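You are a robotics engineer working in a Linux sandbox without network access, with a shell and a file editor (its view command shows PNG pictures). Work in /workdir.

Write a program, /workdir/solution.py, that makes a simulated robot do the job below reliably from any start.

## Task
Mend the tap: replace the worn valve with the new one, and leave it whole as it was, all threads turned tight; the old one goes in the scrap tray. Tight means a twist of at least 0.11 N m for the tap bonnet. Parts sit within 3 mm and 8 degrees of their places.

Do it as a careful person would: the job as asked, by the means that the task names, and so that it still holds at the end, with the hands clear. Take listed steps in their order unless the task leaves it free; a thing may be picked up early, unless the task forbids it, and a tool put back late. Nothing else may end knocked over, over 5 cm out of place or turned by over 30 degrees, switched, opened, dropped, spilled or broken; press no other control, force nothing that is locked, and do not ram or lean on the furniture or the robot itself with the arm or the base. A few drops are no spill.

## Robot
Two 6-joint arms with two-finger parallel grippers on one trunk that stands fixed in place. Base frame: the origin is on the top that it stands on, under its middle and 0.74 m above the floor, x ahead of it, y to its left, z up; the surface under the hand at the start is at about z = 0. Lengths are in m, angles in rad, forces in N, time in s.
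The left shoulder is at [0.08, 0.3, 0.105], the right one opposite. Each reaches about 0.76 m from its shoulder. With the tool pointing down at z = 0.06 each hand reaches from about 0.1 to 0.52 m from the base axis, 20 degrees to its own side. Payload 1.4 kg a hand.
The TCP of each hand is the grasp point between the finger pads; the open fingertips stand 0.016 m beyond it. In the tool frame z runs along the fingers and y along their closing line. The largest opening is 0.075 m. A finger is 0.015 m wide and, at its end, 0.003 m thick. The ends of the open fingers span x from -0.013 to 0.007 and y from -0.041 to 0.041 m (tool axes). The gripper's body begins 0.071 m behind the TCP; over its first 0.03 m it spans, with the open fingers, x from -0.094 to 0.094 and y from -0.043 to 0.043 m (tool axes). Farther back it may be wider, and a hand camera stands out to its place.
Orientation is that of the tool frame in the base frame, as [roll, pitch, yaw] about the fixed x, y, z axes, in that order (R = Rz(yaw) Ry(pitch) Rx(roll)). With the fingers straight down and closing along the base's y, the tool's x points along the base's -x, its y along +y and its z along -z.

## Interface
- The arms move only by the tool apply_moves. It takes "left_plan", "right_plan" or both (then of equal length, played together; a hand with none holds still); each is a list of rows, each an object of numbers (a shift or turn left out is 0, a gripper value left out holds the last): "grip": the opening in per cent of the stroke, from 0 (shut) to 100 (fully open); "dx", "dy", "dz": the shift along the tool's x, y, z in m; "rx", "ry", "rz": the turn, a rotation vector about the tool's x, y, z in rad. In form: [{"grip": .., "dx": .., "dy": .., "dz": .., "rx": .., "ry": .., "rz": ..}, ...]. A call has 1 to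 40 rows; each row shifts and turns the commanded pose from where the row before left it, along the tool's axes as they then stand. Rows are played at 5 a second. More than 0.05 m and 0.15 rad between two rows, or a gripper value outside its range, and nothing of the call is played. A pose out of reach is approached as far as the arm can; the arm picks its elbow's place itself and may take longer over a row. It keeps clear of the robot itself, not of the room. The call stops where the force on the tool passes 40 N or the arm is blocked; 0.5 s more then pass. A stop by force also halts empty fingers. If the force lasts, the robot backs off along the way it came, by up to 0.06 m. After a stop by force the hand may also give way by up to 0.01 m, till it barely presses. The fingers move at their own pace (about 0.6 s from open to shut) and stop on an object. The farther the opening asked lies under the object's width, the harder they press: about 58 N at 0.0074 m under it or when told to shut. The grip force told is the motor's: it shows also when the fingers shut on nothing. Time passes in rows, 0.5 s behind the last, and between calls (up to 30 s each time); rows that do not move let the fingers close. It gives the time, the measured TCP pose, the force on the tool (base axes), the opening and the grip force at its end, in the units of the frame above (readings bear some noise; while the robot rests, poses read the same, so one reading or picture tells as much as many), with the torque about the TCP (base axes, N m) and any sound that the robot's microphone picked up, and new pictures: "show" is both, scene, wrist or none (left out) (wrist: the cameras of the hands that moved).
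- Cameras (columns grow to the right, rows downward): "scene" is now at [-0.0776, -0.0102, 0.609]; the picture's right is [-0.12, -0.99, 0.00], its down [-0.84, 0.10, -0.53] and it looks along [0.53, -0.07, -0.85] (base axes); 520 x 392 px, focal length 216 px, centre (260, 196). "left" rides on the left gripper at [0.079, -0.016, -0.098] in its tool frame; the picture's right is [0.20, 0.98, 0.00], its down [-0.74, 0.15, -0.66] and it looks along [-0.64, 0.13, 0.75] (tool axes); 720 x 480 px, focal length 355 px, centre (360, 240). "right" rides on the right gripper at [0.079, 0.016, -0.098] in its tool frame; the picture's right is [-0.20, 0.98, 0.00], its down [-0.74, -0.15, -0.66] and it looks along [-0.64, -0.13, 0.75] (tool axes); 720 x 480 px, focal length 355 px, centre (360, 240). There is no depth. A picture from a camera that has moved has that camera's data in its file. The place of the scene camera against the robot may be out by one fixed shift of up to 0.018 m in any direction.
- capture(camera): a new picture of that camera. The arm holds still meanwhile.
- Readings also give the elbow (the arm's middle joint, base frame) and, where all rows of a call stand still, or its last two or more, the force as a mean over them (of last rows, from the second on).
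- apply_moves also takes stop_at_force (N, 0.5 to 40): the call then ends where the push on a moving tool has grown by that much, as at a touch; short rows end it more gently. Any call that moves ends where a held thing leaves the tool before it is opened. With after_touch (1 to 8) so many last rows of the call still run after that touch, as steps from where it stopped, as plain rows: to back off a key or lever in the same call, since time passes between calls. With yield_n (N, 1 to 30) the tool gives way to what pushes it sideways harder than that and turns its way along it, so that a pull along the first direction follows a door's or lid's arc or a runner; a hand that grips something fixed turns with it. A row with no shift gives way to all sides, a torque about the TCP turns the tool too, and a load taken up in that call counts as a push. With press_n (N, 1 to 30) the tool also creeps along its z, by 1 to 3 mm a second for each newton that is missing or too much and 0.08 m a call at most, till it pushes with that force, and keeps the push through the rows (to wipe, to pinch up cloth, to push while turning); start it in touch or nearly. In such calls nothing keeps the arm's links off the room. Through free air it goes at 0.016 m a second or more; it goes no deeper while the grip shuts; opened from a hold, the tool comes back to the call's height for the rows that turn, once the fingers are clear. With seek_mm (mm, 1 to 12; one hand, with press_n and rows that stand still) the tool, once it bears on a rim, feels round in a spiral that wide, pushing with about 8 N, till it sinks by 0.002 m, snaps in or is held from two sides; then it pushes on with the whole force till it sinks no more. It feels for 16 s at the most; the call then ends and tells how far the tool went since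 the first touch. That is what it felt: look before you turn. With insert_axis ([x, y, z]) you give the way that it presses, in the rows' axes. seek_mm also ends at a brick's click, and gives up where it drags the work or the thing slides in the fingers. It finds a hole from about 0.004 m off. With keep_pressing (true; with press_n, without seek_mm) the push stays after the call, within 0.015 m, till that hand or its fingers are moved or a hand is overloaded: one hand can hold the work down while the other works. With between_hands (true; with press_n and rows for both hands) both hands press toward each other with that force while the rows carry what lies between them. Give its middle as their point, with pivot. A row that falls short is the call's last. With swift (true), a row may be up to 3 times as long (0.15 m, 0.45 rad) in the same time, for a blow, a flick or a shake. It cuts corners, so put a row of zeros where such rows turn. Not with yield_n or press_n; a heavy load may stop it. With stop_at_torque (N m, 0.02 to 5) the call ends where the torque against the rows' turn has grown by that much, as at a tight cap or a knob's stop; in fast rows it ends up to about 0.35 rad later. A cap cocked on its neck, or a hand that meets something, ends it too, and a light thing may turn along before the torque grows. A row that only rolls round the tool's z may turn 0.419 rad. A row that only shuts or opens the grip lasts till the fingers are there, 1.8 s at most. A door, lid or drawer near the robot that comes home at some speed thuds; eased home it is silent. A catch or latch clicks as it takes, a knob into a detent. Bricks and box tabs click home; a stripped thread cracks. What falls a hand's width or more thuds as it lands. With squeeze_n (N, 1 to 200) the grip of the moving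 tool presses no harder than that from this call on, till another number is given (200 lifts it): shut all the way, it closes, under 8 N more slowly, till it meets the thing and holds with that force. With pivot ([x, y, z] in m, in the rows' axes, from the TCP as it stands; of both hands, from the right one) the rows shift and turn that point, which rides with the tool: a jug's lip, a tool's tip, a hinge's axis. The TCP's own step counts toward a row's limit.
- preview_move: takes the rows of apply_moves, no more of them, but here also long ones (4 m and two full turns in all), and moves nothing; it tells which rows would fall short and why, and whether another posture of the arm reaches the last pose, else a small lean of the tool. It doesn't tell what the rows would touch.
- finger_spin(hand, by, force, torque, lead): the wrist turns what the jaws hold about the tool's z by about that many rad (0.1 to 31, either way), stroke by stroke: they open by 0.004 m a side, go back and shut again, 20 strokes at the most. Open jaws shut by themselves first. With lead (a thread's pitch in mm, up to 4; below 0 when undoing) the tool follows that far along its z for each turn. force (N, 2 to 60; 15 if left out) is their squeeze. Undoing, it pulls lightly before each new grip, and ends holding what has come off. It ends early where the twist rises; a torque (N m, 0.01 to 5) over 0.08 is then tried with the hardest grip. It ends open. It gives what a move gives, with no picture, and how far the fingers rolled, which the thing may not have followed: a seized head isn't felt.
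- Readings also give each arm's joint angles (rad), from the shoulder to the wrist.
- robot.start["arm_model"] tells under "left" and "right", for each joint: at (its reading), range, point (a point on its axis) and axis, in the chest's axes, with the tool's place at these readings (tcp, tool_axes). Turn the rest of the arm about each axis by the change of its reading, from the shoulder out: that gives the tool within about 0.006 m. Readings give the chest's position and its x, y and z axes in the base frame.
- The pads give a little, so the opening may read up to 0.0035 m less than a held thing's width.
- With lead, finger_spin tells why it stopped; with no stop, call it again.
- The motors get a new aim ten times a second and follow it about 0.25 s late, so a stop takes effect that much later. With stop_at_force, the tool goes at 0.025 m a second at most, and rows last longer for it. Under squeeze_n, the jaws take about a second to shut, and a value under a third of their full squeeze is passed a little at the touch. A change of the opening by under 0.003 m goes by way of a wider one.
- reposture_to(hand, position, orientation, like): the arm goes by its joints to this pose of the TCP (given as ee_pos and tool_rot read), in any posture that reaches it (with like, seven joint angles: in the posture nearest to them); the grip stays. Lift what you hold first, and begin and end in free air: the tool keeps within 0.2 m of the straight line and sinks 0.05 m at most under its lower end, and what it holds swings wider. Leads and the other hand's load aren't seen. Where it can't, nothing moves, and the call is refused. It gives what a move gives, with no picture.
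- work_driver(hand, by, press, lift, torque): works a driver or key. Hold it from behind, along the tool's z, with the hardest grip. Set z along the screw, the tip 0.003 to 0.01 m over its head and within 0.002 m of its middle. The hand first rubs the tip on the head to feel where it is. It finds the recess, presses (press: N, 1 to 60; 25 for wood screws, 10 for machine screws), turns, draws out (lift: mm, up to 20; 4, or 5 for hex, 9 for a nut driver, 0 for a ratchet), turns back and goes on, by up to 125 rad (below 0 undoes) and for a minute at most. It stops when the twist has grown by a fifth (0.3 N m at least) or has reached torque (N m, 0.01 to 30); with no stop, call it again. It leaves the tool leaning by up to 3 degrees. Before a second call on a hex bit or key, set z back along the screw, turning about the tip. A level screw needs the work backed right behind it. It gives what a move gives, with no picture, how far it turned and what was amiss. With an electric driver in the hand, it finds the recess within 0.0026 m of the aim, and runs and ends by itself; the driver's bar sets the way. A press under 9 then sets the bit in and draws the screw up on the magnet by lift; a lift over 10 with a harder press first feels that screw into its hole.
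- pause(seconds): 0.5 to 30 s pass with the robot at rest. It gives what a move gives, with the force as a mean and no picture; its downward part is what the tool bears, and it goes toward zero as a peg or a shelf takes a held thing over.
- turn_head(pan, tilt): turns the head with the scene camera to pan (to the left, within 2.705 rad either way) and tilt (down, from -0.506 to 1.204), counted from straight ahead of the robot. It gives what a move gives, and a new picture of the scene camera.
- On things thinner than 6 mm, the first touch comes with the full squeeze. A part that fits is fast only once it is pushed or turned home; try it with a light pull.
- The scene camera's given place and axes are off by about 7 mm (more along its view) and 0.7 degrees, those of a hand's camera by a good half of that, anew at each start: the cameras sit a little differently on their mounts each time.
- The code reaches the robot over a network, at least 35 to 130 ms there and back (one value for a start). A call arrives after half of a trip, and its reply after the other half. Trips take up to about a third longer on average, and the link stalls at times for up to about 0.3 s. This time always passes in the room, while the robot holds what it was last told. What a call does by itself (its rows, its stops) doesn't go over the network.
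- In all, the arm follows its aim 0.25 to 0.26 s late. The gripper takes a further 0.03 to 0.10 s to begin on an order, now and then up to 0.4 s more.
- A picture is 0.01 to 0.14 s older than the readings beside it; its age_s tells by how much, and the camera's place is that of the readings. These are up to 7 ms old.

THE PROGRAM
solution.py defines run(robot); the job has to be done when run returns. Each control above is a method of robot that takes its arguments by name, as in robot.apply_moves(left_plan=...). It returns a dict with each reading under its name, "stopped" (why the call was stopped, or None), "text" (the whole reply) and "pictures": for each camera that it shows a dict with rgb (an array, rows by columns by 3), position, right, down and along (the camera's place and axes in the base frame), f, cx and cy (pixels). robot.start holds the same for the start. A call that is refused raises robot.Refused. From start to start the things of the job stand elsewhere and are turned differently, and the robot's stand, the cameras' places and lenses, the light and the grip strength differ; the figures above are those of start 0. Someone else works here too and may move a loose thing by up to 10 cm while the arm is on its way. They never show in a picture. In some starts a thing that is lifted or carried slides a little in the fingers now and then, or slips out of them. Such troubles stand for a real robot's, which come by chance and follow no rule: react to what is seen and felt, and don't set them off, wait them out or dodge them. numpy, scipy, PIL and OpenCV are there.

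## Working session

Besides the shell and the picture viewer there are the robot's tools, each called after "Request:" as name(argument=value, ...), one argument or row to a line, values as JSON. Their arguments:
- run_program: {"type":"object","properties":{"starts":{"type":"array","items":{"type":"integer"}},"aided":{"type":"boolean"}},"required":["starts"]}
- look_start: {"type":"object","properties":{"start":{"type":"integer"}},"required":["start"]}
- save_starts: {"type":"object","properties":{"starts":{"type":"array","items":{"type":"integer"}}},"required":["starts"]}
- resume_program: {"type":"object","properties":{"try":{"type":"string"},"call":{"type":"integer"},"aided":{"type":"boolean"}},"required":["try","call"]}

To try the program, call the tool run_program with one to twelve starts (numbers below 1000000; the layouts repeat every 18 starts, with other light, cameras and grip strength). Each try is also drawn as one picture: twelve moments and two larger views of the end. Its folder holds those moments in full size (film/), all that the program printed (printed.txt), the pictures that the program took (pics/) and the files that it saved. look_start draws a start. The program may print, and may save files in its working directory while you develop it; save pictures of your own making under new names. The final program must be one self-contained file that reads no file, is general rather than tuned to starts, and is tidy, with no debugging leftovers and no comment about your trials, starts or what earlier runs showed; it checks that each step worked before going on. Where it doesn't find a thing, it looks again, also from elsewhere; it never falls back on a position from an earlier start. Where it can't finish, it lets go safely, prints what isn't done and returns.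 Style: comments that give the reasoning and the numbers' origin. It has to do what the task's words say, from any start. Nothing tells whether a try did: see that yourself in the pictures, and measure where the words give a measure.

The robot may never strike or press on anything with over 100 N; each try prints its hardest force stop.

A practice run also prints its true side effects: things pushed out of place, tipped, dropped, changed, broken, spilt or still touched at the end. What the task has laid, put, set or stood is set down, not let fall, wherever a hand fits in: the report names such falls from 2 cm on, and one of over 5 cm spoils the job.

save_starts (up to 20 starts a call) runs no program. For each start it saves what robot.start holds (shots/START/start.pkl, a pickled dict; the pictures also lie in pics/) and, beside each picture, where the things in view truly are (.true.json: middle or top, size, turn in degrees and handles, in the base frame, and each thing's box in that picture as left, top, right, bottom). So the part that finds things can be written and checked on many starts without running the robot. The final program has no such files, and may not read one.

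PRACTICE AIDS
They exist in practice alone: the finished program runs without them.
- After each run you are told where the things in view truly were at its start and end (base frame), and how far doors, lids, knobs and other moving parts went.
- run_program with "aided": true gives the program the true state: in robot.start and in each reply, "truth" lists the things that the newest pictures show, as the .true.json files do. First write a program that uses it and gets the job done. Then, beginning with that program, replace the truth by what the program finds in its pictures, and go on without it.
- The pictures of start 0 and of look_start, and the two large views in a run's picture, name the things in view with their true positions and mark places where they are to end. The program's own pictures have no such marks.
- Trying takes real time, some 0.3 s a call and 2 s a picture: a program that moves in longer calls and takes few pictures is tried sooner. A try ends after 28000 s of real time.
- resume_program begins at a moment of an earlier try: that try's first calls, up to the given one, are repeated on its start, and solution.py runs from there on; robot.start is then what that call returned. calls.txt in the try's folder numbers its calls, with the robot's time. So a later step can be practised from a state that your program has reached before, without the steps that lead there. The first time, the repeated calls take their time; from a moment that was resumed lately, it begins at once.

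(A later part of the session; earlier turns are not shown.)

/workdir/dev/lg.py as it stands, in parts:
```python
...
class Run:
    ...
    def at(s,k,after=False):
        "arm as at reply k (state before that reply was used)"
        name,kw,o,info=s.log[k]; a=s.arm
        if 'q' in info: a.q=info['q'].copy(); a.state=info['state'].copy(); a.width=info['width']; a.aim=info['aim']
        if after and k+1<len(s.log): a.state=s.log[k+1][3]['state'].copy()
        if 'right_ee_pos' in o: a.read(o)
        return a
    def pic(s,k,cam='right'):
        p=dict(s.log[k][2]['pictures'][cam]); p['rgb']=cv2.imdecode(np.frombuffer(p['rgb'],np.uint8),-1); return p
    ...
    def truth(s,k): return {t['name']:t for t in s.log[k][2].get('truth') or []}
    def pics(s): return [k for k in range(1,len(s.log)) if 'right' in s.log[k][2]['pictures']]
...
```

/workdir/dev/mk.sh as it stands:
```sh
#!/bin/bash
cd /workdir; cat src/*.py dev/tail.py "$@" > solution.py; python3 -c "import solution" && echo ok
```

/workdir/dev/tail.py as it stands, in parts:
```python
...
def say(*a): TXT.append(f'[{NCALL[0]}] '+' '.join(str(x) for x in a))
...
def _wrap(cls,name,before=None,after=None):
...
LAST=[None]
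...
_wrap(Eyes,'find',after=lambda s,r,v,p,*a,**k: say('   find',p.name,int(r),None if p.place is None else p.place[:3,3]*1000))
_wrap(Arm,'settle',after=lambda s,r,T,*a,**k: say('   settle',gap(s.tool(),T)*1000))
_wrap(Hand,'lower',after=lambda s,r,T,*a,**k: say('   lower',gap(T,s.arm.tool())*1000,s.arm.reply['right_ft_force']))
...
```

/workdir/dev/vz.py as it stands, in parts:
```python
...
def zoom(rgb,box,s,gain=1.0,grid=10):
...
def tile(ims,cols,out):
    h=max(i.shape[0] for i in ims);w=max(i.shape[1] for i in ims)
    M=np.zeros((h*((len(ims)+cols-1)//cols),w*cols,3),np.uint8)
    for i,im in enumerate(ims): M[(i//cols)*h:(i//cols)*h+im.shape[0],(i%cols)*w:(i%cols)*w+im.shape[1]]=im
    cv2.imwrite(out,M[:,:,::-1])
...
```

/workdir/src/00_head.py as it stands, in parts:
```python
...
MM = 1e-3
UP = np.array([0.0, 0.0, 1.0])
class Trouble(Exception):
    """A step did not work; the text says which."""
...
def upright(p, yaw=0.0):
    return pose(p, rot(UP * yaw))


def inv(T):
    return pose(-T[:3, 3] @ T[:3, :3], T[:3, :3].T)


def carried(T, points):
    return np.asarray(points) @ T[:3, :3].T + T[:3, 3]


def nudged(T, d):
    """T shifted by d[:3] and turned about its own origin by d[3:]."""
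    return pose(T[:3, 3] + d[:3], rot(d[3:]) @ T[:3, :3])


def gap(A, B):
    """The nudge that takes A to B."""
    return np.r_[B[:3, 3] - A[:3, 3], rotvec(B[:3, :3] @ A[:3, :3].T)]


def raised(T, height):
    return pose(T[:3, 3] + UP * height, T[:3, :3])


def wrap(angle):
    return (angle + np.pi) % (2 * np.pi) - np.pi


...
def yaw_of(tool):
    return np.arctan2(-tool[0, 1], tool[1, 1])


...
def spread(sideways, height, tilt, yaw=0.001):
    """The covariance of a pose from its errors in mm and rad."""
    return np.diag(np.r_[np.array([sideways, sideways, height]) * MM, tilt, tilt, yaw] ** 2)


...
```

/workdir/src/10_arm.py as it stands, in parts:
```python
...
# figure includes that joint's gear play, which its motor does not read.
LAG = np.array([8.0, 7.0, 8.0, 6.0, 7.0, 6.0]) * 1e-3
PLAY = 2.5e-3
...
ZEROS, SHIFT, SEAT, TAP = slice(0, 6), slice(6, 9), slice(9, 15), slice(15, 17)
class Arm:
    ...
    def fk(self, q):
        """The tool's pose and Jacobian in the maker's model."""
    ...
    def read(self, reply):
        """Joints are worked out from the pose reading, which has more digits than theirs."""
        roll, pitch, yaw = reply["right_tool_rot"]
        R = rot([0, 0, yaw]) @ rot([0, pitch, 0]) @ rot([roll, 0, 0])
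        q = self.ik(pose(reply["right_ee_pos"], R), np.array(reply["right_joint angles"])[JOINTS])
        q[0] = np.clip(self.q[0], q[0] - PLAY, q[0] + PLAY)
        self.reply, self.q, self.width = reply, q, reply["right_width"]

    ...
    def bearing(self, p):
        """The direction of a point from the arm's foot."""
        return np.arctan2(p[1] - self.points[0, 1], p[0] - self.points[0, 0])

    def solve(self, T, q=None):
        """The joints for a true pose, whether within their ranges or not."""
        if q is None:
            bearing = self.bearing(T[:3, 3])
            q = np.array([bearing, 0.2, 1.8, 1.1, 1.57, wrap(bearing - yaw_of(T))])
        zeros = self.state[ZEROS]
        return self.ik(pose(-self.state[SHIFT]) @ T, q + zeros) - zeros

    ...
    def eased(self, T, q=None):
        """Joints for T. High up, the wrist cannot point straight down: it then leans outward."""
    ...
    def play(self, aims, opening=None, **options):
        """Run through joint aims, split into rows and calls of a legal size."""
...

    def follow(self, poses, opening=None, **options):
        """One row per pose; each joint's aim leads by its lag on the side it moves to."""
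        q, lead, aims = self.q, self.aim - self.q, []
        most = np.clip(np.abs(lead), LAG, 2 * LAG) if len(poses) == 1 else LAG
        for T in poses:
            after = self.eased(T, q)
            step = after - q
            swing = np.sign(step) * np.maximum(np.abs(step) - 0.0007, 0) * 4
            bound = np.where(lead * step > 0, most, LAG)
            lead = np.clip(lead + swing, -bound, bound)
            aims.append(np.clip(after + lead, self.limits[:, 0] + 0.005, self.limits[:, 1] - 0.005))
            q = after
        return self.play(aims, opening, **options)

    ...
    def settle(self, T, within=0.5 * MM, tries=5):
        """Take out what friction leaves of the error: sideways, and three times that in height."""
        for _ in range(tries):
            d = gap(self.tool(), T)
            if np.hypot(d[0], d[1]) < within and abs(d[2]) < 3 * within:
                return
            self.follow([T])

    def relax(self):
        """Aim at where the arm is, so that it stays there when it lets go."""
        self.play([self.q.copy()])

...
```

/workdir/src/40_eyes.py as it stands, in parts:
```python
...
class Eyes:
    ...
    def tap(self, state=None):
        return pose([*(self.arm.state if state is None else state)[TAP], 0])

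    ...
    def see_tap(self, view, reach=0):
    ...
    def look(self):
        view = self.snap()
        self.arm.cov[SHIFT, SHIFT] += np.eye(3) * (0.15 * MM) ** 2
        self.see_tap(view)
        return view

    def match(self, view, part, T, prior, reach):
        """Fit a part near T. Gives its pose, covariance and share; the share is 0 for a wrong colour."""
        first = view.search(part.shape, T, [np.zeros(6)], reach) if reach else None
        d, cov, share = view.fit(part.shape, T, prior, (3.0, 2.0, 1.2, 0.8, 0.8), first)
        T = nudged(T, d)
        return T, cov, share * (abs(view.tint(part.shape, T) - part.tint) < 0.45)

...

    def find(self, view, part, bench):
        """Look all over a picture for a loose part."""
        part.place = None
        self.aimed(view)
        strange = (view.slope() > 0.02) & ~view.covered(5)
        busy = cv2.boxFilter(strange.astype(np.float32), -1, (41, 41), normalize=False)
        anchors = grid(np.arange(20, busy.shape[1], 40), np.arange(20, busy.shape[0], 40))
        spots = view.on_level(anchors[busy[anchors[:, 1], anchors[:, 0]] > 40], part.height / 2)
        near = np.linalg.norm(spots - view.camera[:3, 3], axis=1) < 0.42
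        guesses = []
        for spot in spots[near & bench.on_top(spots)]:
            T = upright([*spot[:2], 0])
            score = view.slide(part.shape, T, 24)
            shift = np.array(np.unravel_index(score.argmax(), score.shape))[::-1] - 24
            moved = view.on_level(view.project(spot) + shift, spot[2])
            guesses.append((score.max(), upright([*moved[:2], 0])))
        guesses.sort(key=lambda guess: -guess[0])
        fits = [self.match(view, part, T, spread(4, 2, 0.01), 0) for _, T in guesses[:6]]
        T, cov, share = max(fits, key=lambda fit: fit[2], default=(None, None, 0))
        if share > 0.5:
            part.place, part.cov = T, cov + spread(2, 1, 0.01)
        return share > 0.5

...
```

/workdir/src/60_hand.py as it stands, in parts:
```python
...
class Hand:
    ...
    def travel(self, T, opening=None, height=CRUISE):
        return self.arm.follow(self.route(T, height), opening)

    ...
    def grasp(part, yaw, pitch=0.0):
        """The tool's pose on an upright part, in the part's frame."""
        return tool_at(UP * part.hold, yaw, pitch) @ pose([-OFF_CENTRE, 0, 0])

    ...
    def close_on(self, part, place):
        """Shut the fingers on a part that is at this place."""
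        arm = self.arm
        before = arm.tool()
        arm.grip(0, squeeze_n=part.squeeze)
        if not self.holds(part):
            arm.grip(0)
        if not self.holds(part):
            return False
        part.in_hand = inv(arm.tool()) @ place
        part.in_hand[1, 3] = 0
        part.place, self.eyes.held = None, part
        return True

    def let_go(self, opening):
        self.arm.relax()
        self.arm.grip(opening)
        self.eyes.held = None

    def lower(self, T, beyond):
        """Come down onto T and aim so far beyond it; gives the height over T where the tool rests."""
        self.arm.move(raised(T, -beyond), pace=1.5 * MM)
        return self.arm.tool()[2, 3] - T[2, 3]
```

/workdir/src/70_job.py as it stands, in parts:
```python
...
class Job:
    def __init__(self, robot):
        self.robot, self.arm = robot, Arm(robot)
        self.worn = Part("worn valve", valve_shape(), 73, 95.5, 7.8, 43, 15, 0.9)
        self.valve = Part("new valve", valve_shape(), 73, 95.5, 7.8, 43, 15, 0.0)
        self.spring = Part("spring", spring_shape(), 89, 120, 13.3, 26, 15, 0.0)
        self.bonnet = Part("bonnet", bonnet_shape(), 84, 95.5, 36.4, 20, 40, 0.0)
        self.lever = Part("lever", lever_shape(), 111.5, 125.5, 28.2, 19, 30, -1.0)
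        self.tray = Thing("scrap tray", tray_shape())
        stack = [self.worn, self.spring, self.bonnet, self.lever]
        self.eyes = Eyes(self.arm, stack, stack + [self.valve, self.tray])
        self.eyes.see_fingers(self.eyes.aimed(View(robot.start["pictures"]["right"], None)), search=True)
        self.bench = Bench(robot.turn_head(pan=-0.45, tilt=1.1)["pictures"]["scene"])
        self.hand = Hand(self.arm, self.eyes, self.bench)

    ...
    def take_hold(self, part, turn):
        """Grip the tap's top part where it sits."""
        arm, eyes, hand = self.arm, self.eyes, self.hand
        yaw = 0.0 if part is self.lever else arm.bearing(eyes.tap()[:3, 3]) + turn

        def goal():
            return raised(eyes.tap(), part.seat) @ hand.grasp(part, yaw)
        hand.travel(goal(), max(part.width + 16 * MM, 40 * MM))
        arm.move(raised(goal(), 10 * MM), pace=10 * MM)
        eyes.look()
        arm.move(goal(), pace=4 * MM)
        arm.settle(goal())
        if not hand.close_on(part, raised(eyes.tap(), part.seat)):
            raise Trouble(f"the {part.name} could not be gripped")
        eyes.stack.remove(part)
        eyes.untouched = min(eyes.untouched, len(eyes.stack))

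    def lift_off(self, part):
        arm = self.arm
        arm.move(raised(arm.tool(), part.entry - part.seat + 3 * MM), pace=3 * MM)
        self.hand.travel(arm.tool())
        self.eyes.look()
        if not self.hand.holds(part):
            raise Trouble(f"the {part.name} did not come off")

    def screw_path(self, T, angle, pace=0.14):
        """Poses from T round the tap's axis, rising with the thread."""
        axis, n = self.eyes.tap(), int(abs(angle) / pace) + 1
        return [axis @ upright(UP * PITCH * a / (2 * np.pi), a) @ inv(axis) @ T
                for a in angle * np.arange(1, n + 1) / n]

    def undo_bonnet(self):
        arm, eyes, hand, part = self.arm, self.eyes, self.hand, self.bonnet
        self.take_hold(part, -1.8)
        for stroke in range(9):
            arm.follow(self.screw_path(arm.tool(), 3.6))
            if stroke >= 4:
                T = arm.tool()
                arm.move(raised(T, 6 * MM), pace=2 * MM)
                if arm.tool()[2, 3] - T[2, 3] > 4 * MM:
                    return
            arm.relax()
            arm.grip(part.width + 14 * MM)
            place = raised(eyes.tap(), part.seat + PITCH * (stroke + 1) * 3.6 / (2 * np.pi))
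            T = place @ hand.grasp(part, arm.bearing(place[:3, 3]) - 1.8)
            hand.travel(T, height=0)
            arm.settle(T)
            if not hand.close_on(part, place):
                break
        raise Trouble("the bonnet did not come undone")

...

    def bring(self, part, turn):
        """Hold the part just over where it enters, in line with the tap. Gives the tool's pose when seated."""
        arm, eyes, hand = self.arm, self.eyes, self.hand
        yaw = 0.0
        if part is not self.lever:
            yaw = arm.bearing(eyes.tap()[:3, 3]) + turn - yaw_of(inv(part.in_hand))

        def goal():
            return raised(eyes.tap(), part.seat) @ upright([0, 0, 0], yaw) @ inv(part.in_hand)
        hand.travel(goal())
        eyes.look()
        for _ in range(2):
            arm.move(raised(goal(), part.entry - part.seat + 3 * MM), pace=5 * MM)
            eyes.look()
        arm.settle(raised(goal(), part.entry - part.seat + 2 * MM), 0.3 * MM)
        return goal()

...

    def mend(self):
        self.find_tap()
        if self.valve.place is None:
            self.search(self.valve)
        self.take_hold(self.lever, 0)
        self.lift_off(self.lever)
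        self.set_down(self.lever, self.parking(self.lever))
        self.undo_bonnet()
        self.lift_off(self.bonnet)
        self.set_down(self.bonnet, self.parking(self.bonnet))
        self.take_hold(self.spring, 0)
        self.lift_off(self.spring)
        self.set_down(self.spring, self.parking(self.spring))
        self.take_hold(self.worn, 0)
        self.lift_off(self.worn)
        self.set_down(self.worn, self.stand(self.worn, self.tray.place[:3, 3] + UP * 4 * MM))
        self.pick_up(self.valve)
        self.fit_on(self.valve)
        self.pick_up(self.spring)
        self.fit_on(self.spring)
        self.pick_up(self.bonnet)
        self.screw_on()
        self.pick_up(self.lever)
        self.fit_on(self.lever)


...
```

View /tmp/a.png

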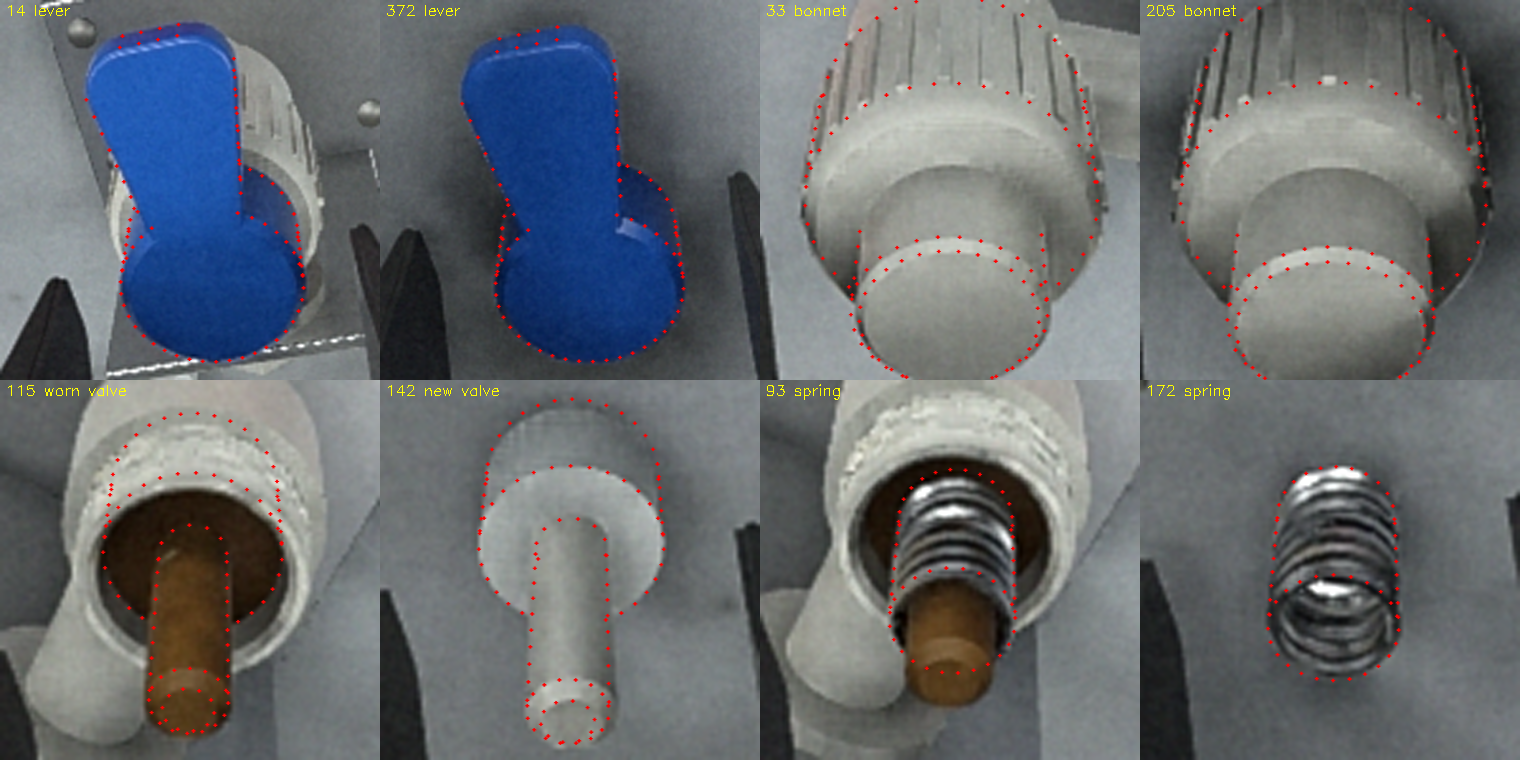

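```bash
cd /workdir; python3 - <<'E'
p='/workdir/src/10_arm.py'; s=open(p).read()
a=s.index('    def follow('); b=s.index('    def relax(')
s=s[:a]+'''    def follow(self, poses, opening=None, free=True, **options):
        """One row per pose; each joint's aim leads by its lag on the side it moves to."""
        q, lead, aims = self.q, self.aim - self.q, []
        for T in poses:
            after = self.eased(T, q)
            step = after - q
            lead = np.clip(lead + np.sign(step) * np.maximum(np.abs(step) - 0.001, 0) * 4, -LAG, LAG)
            aims.append(np.clip(after + lead, self.limits[:, 0] + 0.005, self.limits[:, 1] - 0.005))
            q = after
        done = self.play(aims, opening, **options)
        if done and free:
            # The robot's own aim cannot be read and drifts from this one. In
            # free air the lead has to be the expected one, which sets it right.
            self.aim = self.aim - np.clip((self.aim - self.q - lead) / 2, -0.004, 0.004)
        return done

    def move(self, T, pace=20 * MM, **options):
        """Go straight to T, at so much a row."""
        now = self.tool()
        d = gap(now, T)
        n = int(max(np.linalg.norm(d[:3]) / pace, np.linalg.norm(d[3:]) / 0.12)) + 1
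        return self.follow([nudged(now, d * k / n) for k in range(1, n + 1)], **options)

    def trim(self, T, within=0.8 * MM, tip=(0, 0, 0)):
        """Bring a point of the tool to where it is in pose T, to within so much sideways.

        The joints stick and slip in jumps of 3 to 7 mrad, up to 1.5 mm each.
        So only three are used, the shoulder for the height and two of the
        wrist for the rest, and each is urged on a little until it has gone.
        """
        used = [1, 3, 4]
        for _ in range(14):
            tool, J = self.tool(), self.fk(self.q + self.state[ZEROS])[1]
            J = (J[:3] + np.cross(J[3:].T, tool[:3, :3] @ tip).T)[:, used]
            miss = carried(T, tip) - carried(tool, tip)
            need = np.linalg.solve(J.T @ J + 4e-4 * np.eye(3), J.T @ miss)
            urged = np.abs(need) * np.linalg.norm(J, axis=0) > [1.2 * MM, within, within]
            if not urged.any():
                return
            way, size = np.sign(need), np.minimum(np.abs(need), 0.008)
            lead = (self.aim - self.q)[used]
            more = way * np.minimum(np.maximum(way * lead + np.maximum(size, 0.0025), 0.003 + size), 0.03)
            aim = self.aim.copy()
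            aim[used] = self.q[used] + np.where(urged, more, lead)
            self.play([np.clip(aim, *self.limits.T)])

    def dip(self, depth):
        """Sink by the shoulder alone. At the tap's height that goes straight down, without sideways jumps."""
        turn = -depth / self.fk(self.q)[1][2, 1]
        aims = [self.aim.copy() for _ in range(3)]
        for k, aim in enumerate(aims):
            aim[1] = self.q[1] + np.sign(turn) * LAG[1] + turn * (k + 1) / 3
        self.play(aims)

'''+s[b:]
s=s.replace("LAG = np.array([8.0, 7.0, 8.0, 6.0, 7.0, 6.0]) * 1e-3","LAG = np.array([8.0, 8.0, 8.0, 6.0, 5.0, 3.0]) * 1e-3")
open(p,'w').write(s)

p='/workdir/src/40_eyes.py'; s=open(p).read()
s=s.replace('''    def find(self, view, part, bench):''','''    def see_held(self, view):
        """Measure the held part in the fingers. It can slide along the pads and turn between them."""
        part, tool = self.held, self.arm.tool()
        T, (x, y, z) = tool @ part.in_hand, tool[:3, :3].T
        ways = np.array([np.r_[x, 0, 0, 0], np.r_[z, 0, 0, 0], np.r_[np.cross(y, (T - tool)[:3, 3]), y]])
        prior = ways.T @ np.diag([1.5 * MM, 1.5 * MM, 0.03]) ** 2 @ ways + spread(0.3, 0.3, 0.01, 0.02)
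        T, _, share = self.match(view, part, T, prior, 6)
        if share > 0.45:
            part.in_hand = inv(tool) @ T
        return share > 0.45

    def find(self, view, part, bench):''')
s=s.replace('''        self.see_tap(view)
        return view
''','''        self.see_tap(view)
        if self.held:
            self.see_held(view)
        return view
''')
open(p,'w').write(s)

p='/workdir/src/60_hand.py'; s=open(p).read()
s=s.replace("self.arm.move(raised(T, -beyond), pace=1.5 * MM)","self.arm.move(raised(T, -beyond), pace=1.5 * MM, free=False)")
s=s.replace('''        before = arm.tool()
''','')
open(p,'w').write(s)

p='/workdir/src/70_job.py'; s=open(p).read()
s=s.replace('arm.settle(','arm.trim(')
s=s.replace("7.8, 43, 15,","7.8, 43, 35,").replace("13.3, 26, 15,","13.3, 26, 35,").replace("28.2, 19, 30,","28.2, 19, 40,")
s=s.replace("part.entry - part.seat + 3 * MM), pace=3 * MM)","part.entry - part.seat + 3 * MM), pace=3 * MM, free=False)")
s=s.replace("arm.follow(self.screw_path(arm.tool(), 3.6))","arm.follow(self.screw_path(arm.tool(), 3.6), free=False)")
s=s.replace("arm.move(raised(T, 6 * MM), pace=2 * MM)","arm.move(raised(T, 6 * MM), pace=2 * MM, free=False)")
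a=s.index('    def bring('); b=s.index('    def mend(')
s=s[:a]+'''    def enter(self, part, turn):
        """Lead the held part's foot 4 mm into its place. Gives the tool's pose for when it is seated."""
        arm, eyes, hand = self.arm, self.eyes, self.hand
        yaw = 0.0
        if part is not self.lever:
            yaw = arm.bearing(eyes.tap()[:3, 3]) + turn - yaw_of(inv(part.in_hand))

        def goal(over=0.0, aside=np.zeros(3)):
            return eyes.tap() @ upright(aside + UP * (part.entry + over), yaw) @ inv(part.in_hand)
        hand.travel(goal())
        eyes.look()
        arm.move(goal(3 * MM), pace=4 * MM)
        for attempt in range(10):
            eyes.look()
            angle = 2.4 * attempt
            aside = 0.6 * MM * np.sqrt(max(attempt - 1, 0)) * np.array([np.cos(angle), np.sin(angle), 0])
            arm.trim(goal(2 * MM, aside), 0.35 * MM, part.in_hand[:3, 3])
            arm.dip(arm.tool()[2, 3] - goal(-2 * MM)[2, 3])
            if hand.lower(goal(0, aside), 5 * MM) < -3 * MM:
                return goal(part.seat - part.entry)
            eyes.look()
            arm.move(goal(4 * MM), pace=3 * MM)
        raise Trouble(f"the {part.name} does not go into its place")

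    def fit_on(self, part):
        T = self.enter(part, 0.0)
        rest = self.hand.lower(T, 5 * MM)
        if part is self.lever:
            for beyond in (10, 15, 20):
                rest = self.hand.lower(T, beyond * MM)
                if rest < 0.7 * MM:
                    break
        self.eyes.look()
        self.hand.let_go(max(part.width + 16 * MM, 40 * MM))
        self.eyes.stack.append(part)
        self.hand.travel(self.arm.tool())
        self.eyes.look()

    def screw_on(self):
        arm, eyes, hand, part = self.arm, self.eyes, self.hand, self.bonnet
        T = self.enter(part, 1.8)
        hand.lower(raised(T, 6 * MM), 5 * MM)
        eyes.look()
        for stroke in range(8):
            start = arm.tool()
            path = self.screw_path(raised(start, -3 * MM), -3.6, 0.14 if stroke < 4 else 0.075)
            chunk = 9 if stroke < 4 else 2
            for k in range(0, len(path), chunk):
                arm.follow(path[k:k + chunk], free=False)
                tight = arm.reply["right_ft_torque"][2] > 0.3
                if tight:
                    break
            place = raised(eyes.tap(), (arm.tool() @ part.in_hand)[2, 3])
            hand.let_go(part.width + 14 * MM)
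            if tight:
                break
            T = place @ hand.grasp(part, arm.bearing(place[:3, 3]) + 1.8)
            hand.travel(T, height=0)
            arm.trim(T)
            hand.close_on(part, place)
        eyes.stack.append(part)
        hand.travel(arm.tool())
        eyes.look()

'''+s[b:]
open(p,'w').write(s)

p='/workdir/dev/tail.py'; s=open(p).read()
s=s.replace("_wrap(Arm,'settle',after=lambda s,r,T,*a,**k: say('   settle',gap(s.tool(),T)*1000))",
"""_N=[0]
_wrap(Arm,'trim',before=lambda *a,**k:_N.__setitem__(0,NCALL[0]),after=lambda s,r,T,w=0,tip=(0,0,0): say('   trim',NCALL[0]-_N[0],(carried(s.tool(),tip)-carried(T,tip))*1000,gap(T,s.tool())[3:]*1000))
def _foot(j): 
    p=j.eyes.held; return ((j.arm.tool()@p.in_hand)[:3,3]-j.eyes.tap()[:3,3]-UP*p.entry)*1000
_wrap(Arm,'dip',after=lambda s,r,*a: say('   dip',_foot(JOB[0])))
_wrap(Eyes,'see_held',after=lambda s,r,v: say('   held',int(r),f'{LAST[0][2]:.2f}',s.held.in_hand[:3,3]*1000,s.held.in_hand[:2,2]*1000))""")
open(p,'w').write(s)
E
cat > dev/show.sh <<'E'
#!/bin/bash
# show.sh run [from to]
f=$(ls -d /workdir/runs/$1*| head -1)/log.txt
grep -v "cal tap 1\|cal fing 1" $f | awk -F'[][]' -v a=${2:-0} -v b=${3:-9999} '$2>=a && $2<=b' | cut -c1-${W:-170}
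E
chmod +x dev/show.sh; dev/mk.sh
```

```text
ok
```

Request:
run_program(
  starts=[0,1],
  aided=true,
)

```text
start 0: the program ran to its end; ended at 474 s after 299 calls; force stops 0; side effects: none; picture: runs/014_start0/film.png
truly, at the start (base frame, m): new valve middle [0.359, -0.201, 0.024], turned 90.0 degrees; tap bonnet middle [0.246, -0.16, 0.104], turned -90.0 degrees; tap lever middle [0.233, -0.16, 0.12], turned -90.0 degrees; tap scrap top [0.143, -0.151, 0.004], turned -145.0 degrees; pulley frame middle [0.376, 0.36, 0.038], turned -90.0 degrees; cover plate middle [0.486, 0.36, 0.015], turned -90.0 degrees; cable guard middle [0.436, 0.16, 0.02], turned -90.0 degrees; rubber bumper middle [0.261, 0.325, 0.009], turned -90.0 degrees; star knob middle [0.261, 0.255, 0.009], turned -90.0 degrees; pulley wheel middle [0.346, 0.16, 0.01], turned -90.0 degrees; long spacer middle [0.261, 0.395, 0.02], turned -90.0 degrees; short spacer middle [0.256, 0.185, 0.005], turned -90.0 degrees; brass bush middle [0.256, 0.12, 0.014], turned -90.0 degrees; tap leaflet middle [0.543, -0.091, 0.133], turned -86.0 degrees; pulley leaflet middle [0.665, 0.36, 0.133], turned -90.0 degrees; yellow mailer left lid wing middle [0.364, -0.533, 0.002], turned to 0.0 degrees (shut 90.0, open 0.0)
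truly, at the end (base frame, m): tap bonnet middle [0.246, -0.16, 0.104], turned 56.0 degrees; tap lever middle [0.301, -0.05, 0.009], turned -23.0 degrees; worn valve middle [0.147, -0.154, 0.028], turned -73.0 degrees; tap scrap top [0.143, -0.151, 0.004], turned -145.0 degrees; pulley frame middle [0.376, 0.36, 0.038], turned -90.0 degrees; cover plate middle [0.486, 0.36, 0.015], turned -90.0 degrees; cable guard middle [0.436, 0.16, 0.02], turned -90.0 degrees; rubber bumper middle [0.261, 0.325, 0.009], turned -90.0 degrees; star knob middle [0.261, 0.255, 0.009], turned -90.0 degrees; pulley wheel middle [0.346, 0.16, 0.01], turned -90.0 degrees; long spacer middle [0.261, 0.395, 0.02], turned -90.0 degrees; scrap tray middle [0.143, -0.151, 0.013], turned -145.0 degrees; short spacer middle [0.256, 0.185, 0.005], turned -90.0 degrees; brass bush middle [0.256, 0.12, 0.014], turned -90.0 degrees; pulley leaflet middle [0.665, 0.36, 0.133], turned -90.0 degrees; tap leaflet middle [0.543, -0.091, 0.133], turned -86.0 degrees
truly, parts that move: yellow mailer left lid wing turns from 90 (shut) to 0 (open) degrees: 0 at the start, 0 to 0 on the way, 0 at the end; yellow mailer left inner wall turns from 90 (shut) to 0 (open) degrees: 0 at the start, 0 to 0 on the way, 0 at the end; yellow mailer left wall top turns from 90 (shut) to 0 (open) degrees: 0 at the start, 0 to 0 on the way, 0 at the end
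Not done: the lever was not found

start 1: the program ran to its end; ended at 425 s after 274 calls; force stops 0; side effects: none; picture: runs/014_start1/film.png
truly, at the start (base frame, m): new valve middle [0.223, 0.001, 0.024], turned -145.0 degrees; tap bonnet middle [0.246, -0.21, 0.104], turned -90.0 degrees; tap lever middle [0.233, -0.21, 0.12], turned -90.0 degrees; tap scrap top [0.235, -0.337, 0.004], turned 98.0 degrees; pulley frame middle [0.376, 0.31, 0.038], turned -90.0 degrees; cover plate middle [0.486, 0.31, 0.015], turned -90.0 degrees; long spacer middle [0.261, 0.345, 0.02], turned -90.0 degrees; rubber bumper middle [0.261, 0.275, 0.009], turned -90.0 degrees; star knob middle [0.261, 0.205, 0.009], turned -90.0 degrees; scrap tray middle [0.235, -0.337, 0.013], turned 98.0 degrees; cable guard middle [0.436, 0.11, 0.02], turned -90.0 degrees; pulley wheel middle [0.346, 0.11, 0.01], turned -90.0 degrees; tap leaflet middle [0.581, -0.163, 0.133], turned -92.0 degrees; short spacer middle [0.256, 0.135, 0.005], turned -90.0 degrees; pulley wheel middle [0.346, 0.51, 0.01], turned -90.0 degrees; pulley leaflet middle [0.665, 0.31, 0.133], turned -90.0 degrees
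truly, at the end (base frame, m): tap bonnet middle [0.246, -0.21, 0.104], turned 77.0 degrees; tap lever middle [0.233, -0.21, 0.12], turned -90.0 degrees; worn valve middle [0.239, -0.339, 0.028], turned -124.0 degrees; tap scrap top [0.235, -0.337, 0.004], turned 98.0 degrees; pulley frame middle [0.376, 0.31, 0.038], turned -90.0 degrees; cover plate middle [0.486, 0.31, 0.015], turned -90.0 degrees; long spacer middle [0.261, 0.345, 0.02], turned -90.0 degrees; rubber bumper middle [0.261, 0.275, 0.009], turned -90.0 degrees; star knob middle [0.261, 0.205, 0.009], turned -90.0 degrees; scrap tray middle [0.235, -0.337, 0.013], turned 98.0 degrees; cable guard middle [0.436, 0.11, 0.02], turned -90.0 degrees; pulley wheel middle [0.346, 0.11, 0.01], turned -90.0 degrees; short spacer middle [0.256, 0.135, 0.005], turned -90.0 degrees; pulley wheel middle [0.346, 0.51, 0.01], turned -90.0 degrees; pulley leaflet middle [0.665, 0.31, 0.133], turned -90.0 degrees; brass bush middle [0.256, 0.07, 0.014], turned -90.0 degrees
truly, parts that move: yellow mailer left inner wall turns from 90 (shut) to 0 (open) degrees: 0 at the start, 0 to 0 on the way, 0 at the end; yellow mailer left wall top turns from 90 (shut) to 0 (open) degrees: 0 at the start, 0 to 0 on the way, 0 at the end
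```

```bash
cd /workdir; dev/show.sh 014_start0 | grep -v "  see \|close"
```

```text
[1] find_tap  t=0
[5]    find new valve 1 [ 359.6 -199.2    0.1]
[11] take_hold lever t=19
[16]    trim 1 [-0.6  0.4  0.3] [0.6 0.2 5.6]
[17] lift_off lever t=28
[18]   ! apply_moves lift_off>move>follow>play | None | heard: pop
[20]    held 1 0.82 [-1.4  0.1 18.7] [-10.3  -1.2]
[20] parking lever t=31
[21] set_down lever t=31
[24]    held 1 0.85 [-1.2  0.  18.4] [-10.2   2.3]
[25]    lower [-1.5  0.1  1.5 -2.8  6.4  6. ] [-0.2, 0.5, 7.5]
[29] undo_bonnet  t=42
[29] take_hold bonnet t=42
[33]    trim 0 [ 0.7 -0.1 -0.5] [-4.1  7.3 -9. ]
[39]    trim 1 [-0.1  0.  -0.8] [-2.9 -0.1 -2.3]
[44]    trim 0 [-0.3  0.1 -0.6] [-1.5  1.6  0.6]
[49]    trim 0 [ 0.2  0.8 -0. ] [ 0.5 -2.9  0.6]
[55]    trim 1 [-0.4 -0.9 -0.8] [ -4.1   4.9 -11.4]
[63]    trim 2 [-0.1 -0.9 -0.6] [ -5.    4.5 -11.4]
[66] lift_off bonnet t=147
[69]    held 1 0.69 [-1.   0.3 20.3] [-14.7  -7.7]
[69] parking bonnet t=150
[70] set_down bonnet t=150
[73]    cal tap 0 0.38 [-1.1 -1.  -0.4  1.3  0.6 -0.7]
[73]    held 1 0.76 [-1.1  0.3 20.2] [-11.6  -9.3]
[74]    lower [-0.8  0.3 -1.1  3.8  4.6 -4.5] [1.5, 0.2, 4.7]
[78]    cal tap 0 0.36 [-1.7 -1.4  0.6  2.   0.6 -1. ]
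[78] take_hold spring t=164
[82]    trim 0 [0.1 0.2 0.1] [-3.6 -3.9  1.3]
[83] lift_off spring t=173
[86]    held 1 0.66 [-1.3 -0.2 26.5] [38.  -5.8]
[86] parking spring t=177
[87] set_down spring t=177
[90]    held 1 0.80 [-2.3 -0.1 27.5] [66.1 -7. ]
[91]    lower [ 0.2  1.3 -0.6  3.3 -3.8  1.7] [1.9, 0.5, 4.7]
[95] take_hold worn valve t=188
[99]    trim 0 [ 0.  -0.4 -0.1] [ 1.5 -2.3 -1.7]
[100] lift_off worn valve t=196
[103]    held 1 0.52 [-3.1  0.1 42.8] [15.5 -5.4]
[104] set_down worn valve t=200
[107]    held 1 0.55 [-3.7 -0.2 42.9] [30.  -4.7]
[108]    lower [-1.4  1.1  0.8  4.1  2.1  3.2] [-0.7, -0.4, 9.3]
[112] pick_up new valve t=211
[118]    cal tap 0 0.40 [ 0.3 -0.9 -0.   0.7  1.8 -0.1]
[121]    trim 1 [ 0.  -0.2 -0.8] [-4.4  0.   4.2]
[124]    held 1 0.53 [-2.6 -0.1 40.9] [22.6 -1.3]
[124] fit_on new valve t=224
[124] enter new valve t=224
[126]    held 1 0.53 [-2.3 -0.2 40.5] [26.2 -2.5]
[128]    held 1 0.59 [-2.1 -0.1 40.4] [26.4 -3.6]
[130]    trim 2 [-0.2  0.2 -1.1] [-8.1  4.1  2.4]
[131]    dip [ 0.2 -0.2 -3. ]
[132]    lower [ 0.4  0.6 -5.3 -4.5  4.3 -0.8] [2.0, 1.3, 1.6]
[133]    lower [ 0.3  0.1  0.7  2.5 -1.6 -4.8] [1.6, 2.2, 5.8]
[134]    held 1 0.59 [-2.1 -0.1 40.2] [27.6 -4.6]
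[138] pick_up spring t=241
[146]    trim 0 [ 0.2 -0.   0.8] [ 4.4 -4.2  1.5]
[149]    held 1 0.82 [-1.5 -0.3 25.9] [-7.1 -8.1]
[149] fit_on spring t=252
[149] enter spring t=252
[151]    held 1 0.66 [-1.8 -0.6 26.5] [-7.4 -8.9]
[153]    held 1 0.69 [-2.  -0.7 26.9] [-6.6 -6.7]
[158]    trim 5 [-0.1  0.   0.3] [-3.7 -7.3  8.6]
[159]    dip [-0.7 -0.4 -1.8]
[160]    lower [ 0.3  0.1 -5.   0.4  2.2  1.6] [1.0, 2.3, 1.7]
[161]    lower [ -1.3  -2.   21.4  30.5 -40.2  -0.4] [0.4, 0.1, 21.2]
[162]    held 1 0.54 [-2.9 -0.8 26.7] [ 3.3 -9.1]
[166] pick_up bonnet t=273
[175]    trim 1 [0.3 0.2 0.4] [-3.2  0.   4.2]
[178]    held 1 0.73 [-1.2  0.1 20.5] [-8.3 -2.1]
[178] screw_on  t=285
[178] enter bonnet t=285
[180]    held 1 0.73 [-1.1  0.1 20.6] [-11.4  -3.4]
[182]    held 1 0.69 [-1.2  0.1 20.7] [-11.1  -4.5]
[185]    trim 3 [-0.2 -0.1 -0.8] [-11.   -0.   14.6]
[186]    dip [-0.5 -0.3 -2. ]
[187]    lower [-0.2 -0.  -5.  -5.4  7.   2.6] [0.3, 4.3, 2.7]
[188]    lower [-0.3  0.   0.1  0.8  1.9  2.3] [1.0, 4.8, 5.9]
[189]    held 1 0.72 [-1.1  0.  20.6] [-18.5  -8.5]
[196]    trim 1 [-0.1 -0.6 -0.7] [-4.  -0.7 -2.9]
[205]    trim 2 [-0.5 -0.5 -0.1] [5.8 1.8 9.2]
[212]    trim 0 [-0.  -0.7 -0.8] [ 1.3 -3.7  1. ]
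[221]    trim 2 [-1.  -0.1 -0.3] [6.5 1.2 9.9]
[257]    trim 7 [-0.1 -0.6 -0.4] [ 9.1 -2.  11.5]
[269] pick_up lever t=428
[275]    find lever 0 None
[275] search lever t=433
[277]    find lever 0 None
[279]    find lever 1 [308.3 -39.   -0.1]
[287]    find lever 0 None
[287] search lever t=447
[289]    find lever 0 None
[291]    find lever 0 None
[293]    find lever 0 None
[295]    find lever 0 None
[297]    find lever 0 None
[299]    find lever 0 None
[299] cpu 20 pics 59
```

```bash
cd /workdir; dev/show.sh 014_start1 112 | grep -v "  see \|close\|trim"; python3 - <<'E'
exec(open('/workdir/dev/lg.py').read())
ims=[]
for n,ks in (('014_start0',(153,162,166,182)),('014_start1',(155,165,169,274))):
    r=Run(n)
    for k in ks:
        k=min(r.pics(),key=lambda j:abs(j-k))
        im=vz.zoom(r.pic(k)['rgb'],(290,100,430,260),2.5,1.2,grid=0); cv2.putText(im,str(k),(5,15),0,.5,(255,255,0)); ims.append(im)
    last={}
    for k in range(1,len(r.log)):
        for m,t in r.truth(k).items():
            if m in('tap lever',) and n[-1]=='0' or 'spring' in m and k>135:
                c=(t['centre'],t['tilt'])
                if m not in last or np.abs(np.array(c[0])-last[m][0]).max()>.004: print(n[-1],k,m,c,r.log[k][3]['stack'][:2]); last[m]=c
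vz.tile(ims,4,'/tmp/a.png')
E
```

```text
[119]    held 1 0.55 [-0.5 -0.5 41.3] [ 5.7 -9.1]
[119] fit_on new valve t=214
[119] enter new valve t=214
[121]    held 1 0.56 [-0.1 -0.5 40.5] [10.  -4.8]
[123]    held 1 0.53 [ 0.2 -0.4 40. ] [20.5 -3.9]
[127]    dip [-0.7  0.2 -2. ]
[128]    lower [ 0.7  0.4 -5.3  3.9  1.7 -2.6] [1.9, 0.1, 0.8]
[129]    lower [ 0.5  0.3  0.2  5.4 -9.6 -0.1] [2.0, 1.1, 4.9]
[130]    held 1 0.71 [-0.2 -0.4 39.5] [30.7 -3.9]
[134] pick_up spring t=232
[145]    held 0 0.43 [-3.6  0.  22.8] [11.5  2.3]
[145] fit_on spring t=243
[145] enter spring t=243
[147]    held 1 0.63 [-3.8 -0.1 22.6] [-2.6  0.8]
[149]    held 1 0.69 [-3.5 -0.2 22.8] [-17.1   0.8]
[152]    dip [ 0.1 -0.4 -1.9]
[153]    lower [ 0.3 -0.2 -4.  -0.4 -2.6 -1.8] [0.9, -0.5, 1.0]
[154]    lower [ -0.4  -0.3   0.2   6.  -12.9  -3.8] [0.2, -0.2, 7.3]
[155]    held 0 0.00 [-3.5 -0.2 22.8] [-17.1   0.8]
[159] pick_up bonnet t=261
[170]    held 1 0.64 [-2.3  0.1 18. ] [-0.8 -4.4]
[170] screw_on  t=271
[170] enter bonnet t=271
[172]    held 1 0.69 [-2.2 -0.1 18. ] [-2.7 -3.2]
[174]    held 1 0.70 [-2.3 -0.2 18.2] [-2.5 -1.4]
[176]    dip [-0.2 -0.4 -3.2]
[177]    lower [ 0.1 -0.4 -5.2 -1.3  4.1  2. ] [1.8, 2.6, 2.3]
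[178]    lower [ 0.  -0.5 -0.1  2.8 -1.6  1.5] [1.9, 2.3, 6.7]
[179]    held 1 0.66 [-2.  -0.1 18. ] [-14.1  -3.4]
[249] pick_up lever t=399
[261]    held 1 0.76 [-1.  -0.  16.2] [-1.3 -3.1]
[261] fit_on lever t=410
[261] enter lever t=410
[263]    held 1 0.82 [-1.1 -0.1 16.3] [-0.1 -3.6]
[265]    held 1 0.82 [-1.1 -0.1 16.4] [ 0.3 -3.6]
[266]    dip [ 0.3 -0.5 -2.7]
[267]    lower [-0.9  0.1 -5.6  1.7  1.2 -0.9] [2.2, 0.4, 0.8]
[268]   ! apply_moves fit_on>lower>move>follow>play | None | heard: snap
[268]    lower [-0.5 -0.  -0.1  3.4 -3.9 -0.8] [2.7, 0.6, 6.0]
[269]    lower [ -0.4  -0.1  -0.6   5.  -10.   -0.5] [2.9, 1.7, 10.5]
[270]    held 1 0.85 [-0.8 -0.1 16.2] [-9.1 -1.5]
[274] cpu 16 pics 54
0 1 tap lever ([0.233, -0.16, 0.12], 0) ['__init__']
0 18 tap lever ([0.233, -0.16, 0.134], 0) ['mend', 'lift_off']
0 19 tap lever ([0.233, -0.16, 0.147], 0) ['mend', 'lift_off']
0 22 tap lever ([0.239, -0.071, 0.146], 0) ['mend', 'set_down']
0 23 tap lever ([0.24, -0.071, 0.016], 0) ['mend', 'set_down']
0 25 tap lever ([0.24, -0.071, 0.009], 0) ['mend', 'set_down']
0 138 valve spring ([0.339, -0.089, 0.011], 0) ['mend', 'fit_on']
0 148 valve spring ([0.34, -0.091, 0.028], 1) ['mend', 'pick_up']
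0 150 valve spring ([0.241, -0.161, 0.149], 1) ['mend', 'fit_on']
0 152 valve spring ([0.24, -0.161, 0.139], 1) ['mend', 'fit_on']
0 159 valve spring ([0.242, -0.162, 0.135], 1) ['mend', 'fit_on']
0 160 valve spring ([0.242, -0.162, 0.131], 1) ['mend', 'fit_on']
0 164 valve spring ([0.123, -0.258, 0.007], 90) ['mend', 'fit_on']
0 274 tap lever ([0.303, -0.051, 0.009], 0) ['mend', 'pick_up']
1 136 valve spring ([0.341, -0.315, 0.011], 0) ['mend', 'pick_up']
1 144 valve spring ([0.341, -0.315, 0.029], 0) ['mend', 'pick_up']
1 146 valve spring ([0.241, -0.209, 0.152], 1) ['mend', 'fit_on']
1 148 valve spring ([0.242, -0.212, 0.138], 0) ['mend', 'fit_on']
1 152 valve spring ([0.243, -0.212, 0.133], 1) ['mend', 'fit_on']
1 154 valve spring ([0.243, -0.212, 0.106], 13) ['mend', 'fit_on']
1 157 valve spring ([0.244, -0.212, 0.101], 9) ['mend', 'fit_on']
```

View /tmp/a.png

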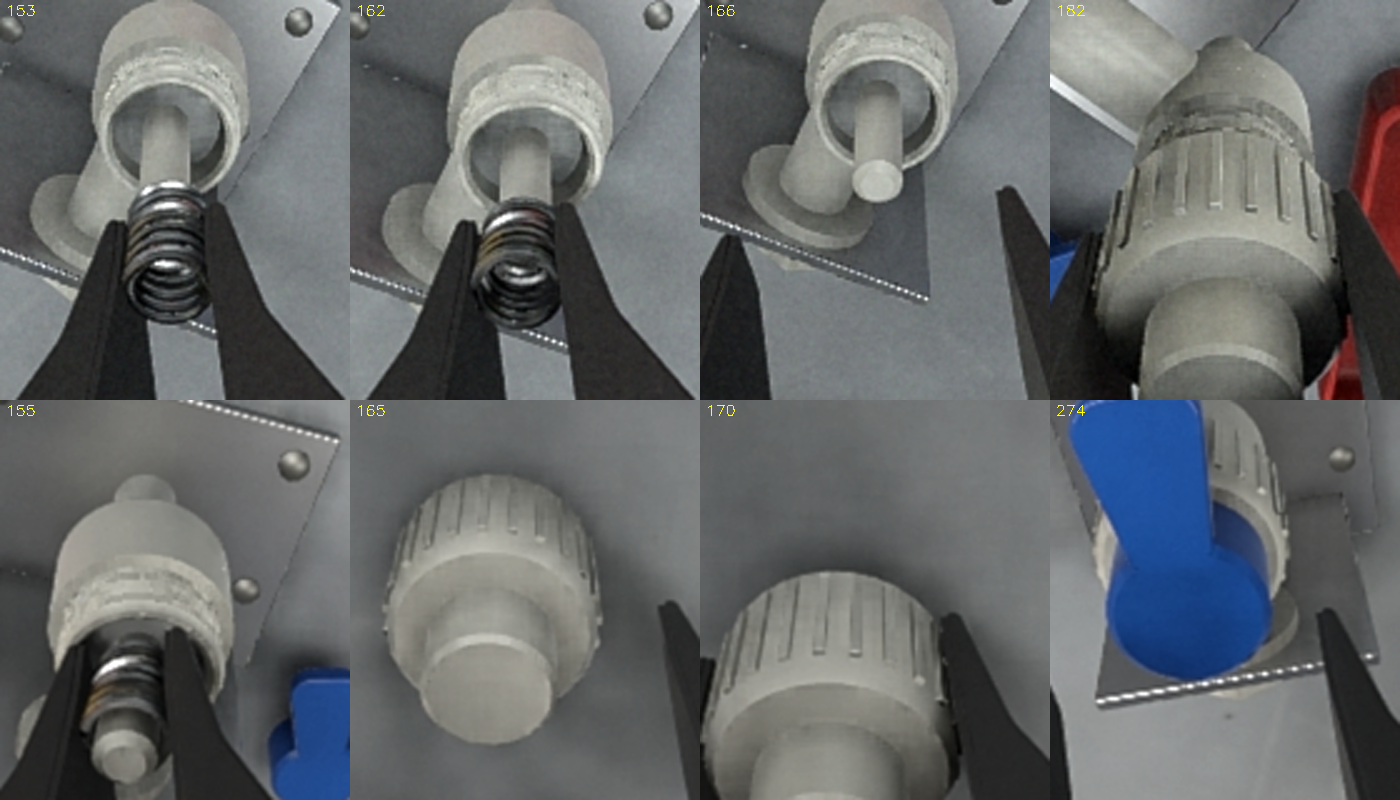

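```bash
cd /workdir; python3 - <<'E'
exec(open('/workdir/dev/lg.py').read())
print([ (t['tilt'],t['centre'],t['foot_top_z']) for k in range(380,397) for n,t in Run('012').truth(k).items() if 0],Run('012').truth(396).get('worn valve'))
for n in ('014_start0','014_start1'):
    r=Run(n); tot=0; last=None; out=[]
    for k in range(1,len(r.log)-1):
        nm,kw,o,i=r.log[k]
        if nm=='apply_moves' and i['stack'][1:3]==['screw_on','follow']:
            y0=yaw_of(r.at(k-1).tool()) if r.log[k-1][0]=='apply_moves' else yaw_of(r.at(k).tool())+1.25
            a=r.at(k); T=a.tool(); b=r.truth(k).get('tap bonnet'); tot+=wrap(y0-yaw_of(T))
            out.append(f"{k}:{tot:.2f} z{T[2,3]*1000:.1f} t{o['right_ft_torque'][2]} l{(r.log[k+1][3]['aim']-a.q)[5]*1000:.0f} {b and b['yaw']:.0f},{b and b['foot_top_z'][0]}")
    print(' | '.join(out[:13:2]),'...',' | '.join(out[-9:]))
    for k in range(30,70):
        nm,kw,o,i=r.log[k]
        if nm=='apply_moves' and i['stack'][1:3] in(['undo_bonnet','follow'],['undo_bonnet','move']): b=r.truth(k).get('tap bonnet'); print(k,i['stack'][2],round(r.at(k).tool()[2,3]*1000,1),b['yaw'],b['foot_top_z'][0],o['right_ft_force'][2],end=' | ')
    print()
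E
```

```text
[] None
190:1.25 z110.1 t0.05 l8 -14,0.089 | 192:3.61 z108.9 t0.02 l10 -148,0.088 | 199:6.08 z106.2 t0.07 l16 70,0.088 | 207:8.43 z106.0 t0.03 l18 -64,0.087 | 209:10.78 z104.6 t0.0 l15 161,0.086 | 215:13.27 z102.0 t0.04 l13 17,0.085 | 223:14.49 z101.4 t0.04 l22 -53,0.085 ... 246:17.88 z99.7 t0.06 l26 111,0.084 | 247:17.95 z99.6 t0.05 l26 107,0.084 | 259:18.07 z99.4 t0.04 l28 100,0.084 | 260:18.22 z99.4 t0.04 l20 91,0.084 | 261:18.37 z99.3 t0.07 l22 83,0.084 | 262:18.51 z99.4 t0.13 l32 75,0.084 | 263:18.65 z99.3 t0.18 l33 67,0.084 | 264:18.80 z99.3 t0.22 l36 58,0.083 | 265:18.91 z99.2 t0.59 l67 56,0.084
35 follow 103.8 116.0 0.085 2.4 | 41 follow 106.4 -39.0 0.086 -1.3 | 46 follow 107.7 165.0 0.087 0.9 | 51 follow 109.2 9.0 0.088 1.1 | 57 follow 109.8 -146.0 0.089 2.4 | 58 move 110.0 -146.0 0.089 -8.6 | 65 follow 110.3 60.0 0.089 1.2 | 66 move 115.5 60.0 0.094 -1.2 | 
180:1.25 z107.5 t0.06 l9 8,0.089 | 182:3.60 z106.4 t0.03 l11 -126,0.088 | 188:6.09 z107.3 t0.05 l9 93,0.088 | 194:8.43 z106.1 t0.03 l15 -43,0.087 | 196:10.79 z105.7 t0.09 l7 -179,0.086 | 202:13.27 z104.1 t0.04 l12 38,0.085 | 211:14.52 z104.2 t0.05 l13 -35,0.085 ... 233:17.75 z103.3 t0.07 l19 137,0.084 | 234:17.90 z103.0 t0.02 l12 128,0.084 | 235:17.97 z103.0 t0.03 l19 124,0.084 | 240:18.11 z101.9 t0.04 l9 117,0.084 | 241:18.26 z101.8 t0.04 l9 108,0.084 | 242:18.40 z102.0 t0.08 l17 100,0.084 | 243:18.54 z102.1 t0.17 l21 92,0.084 | 244:18.68 z102.1 t0.21 l27 84,0.084 | 245:18.80 z101.7 t0.51 l52 77,0.084
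34 follow 104.3 116.0 0.085 0.6 | 39 follow 106.1 -37.0 0.086 0.5 | 44 follow 107.7 170.0 0.087 0.4 | 49 follow 109.0 16.0 0.088 -0.1 | 54 follow 109.4 -138.0 0.089 2.0 | 55 move 109.8 -138.0 0.089 -9.0 | 60 follow 110.4 68.0 0.09 0.8 | 61 move 115.5 68.0 0.095 -1.1 | 
```

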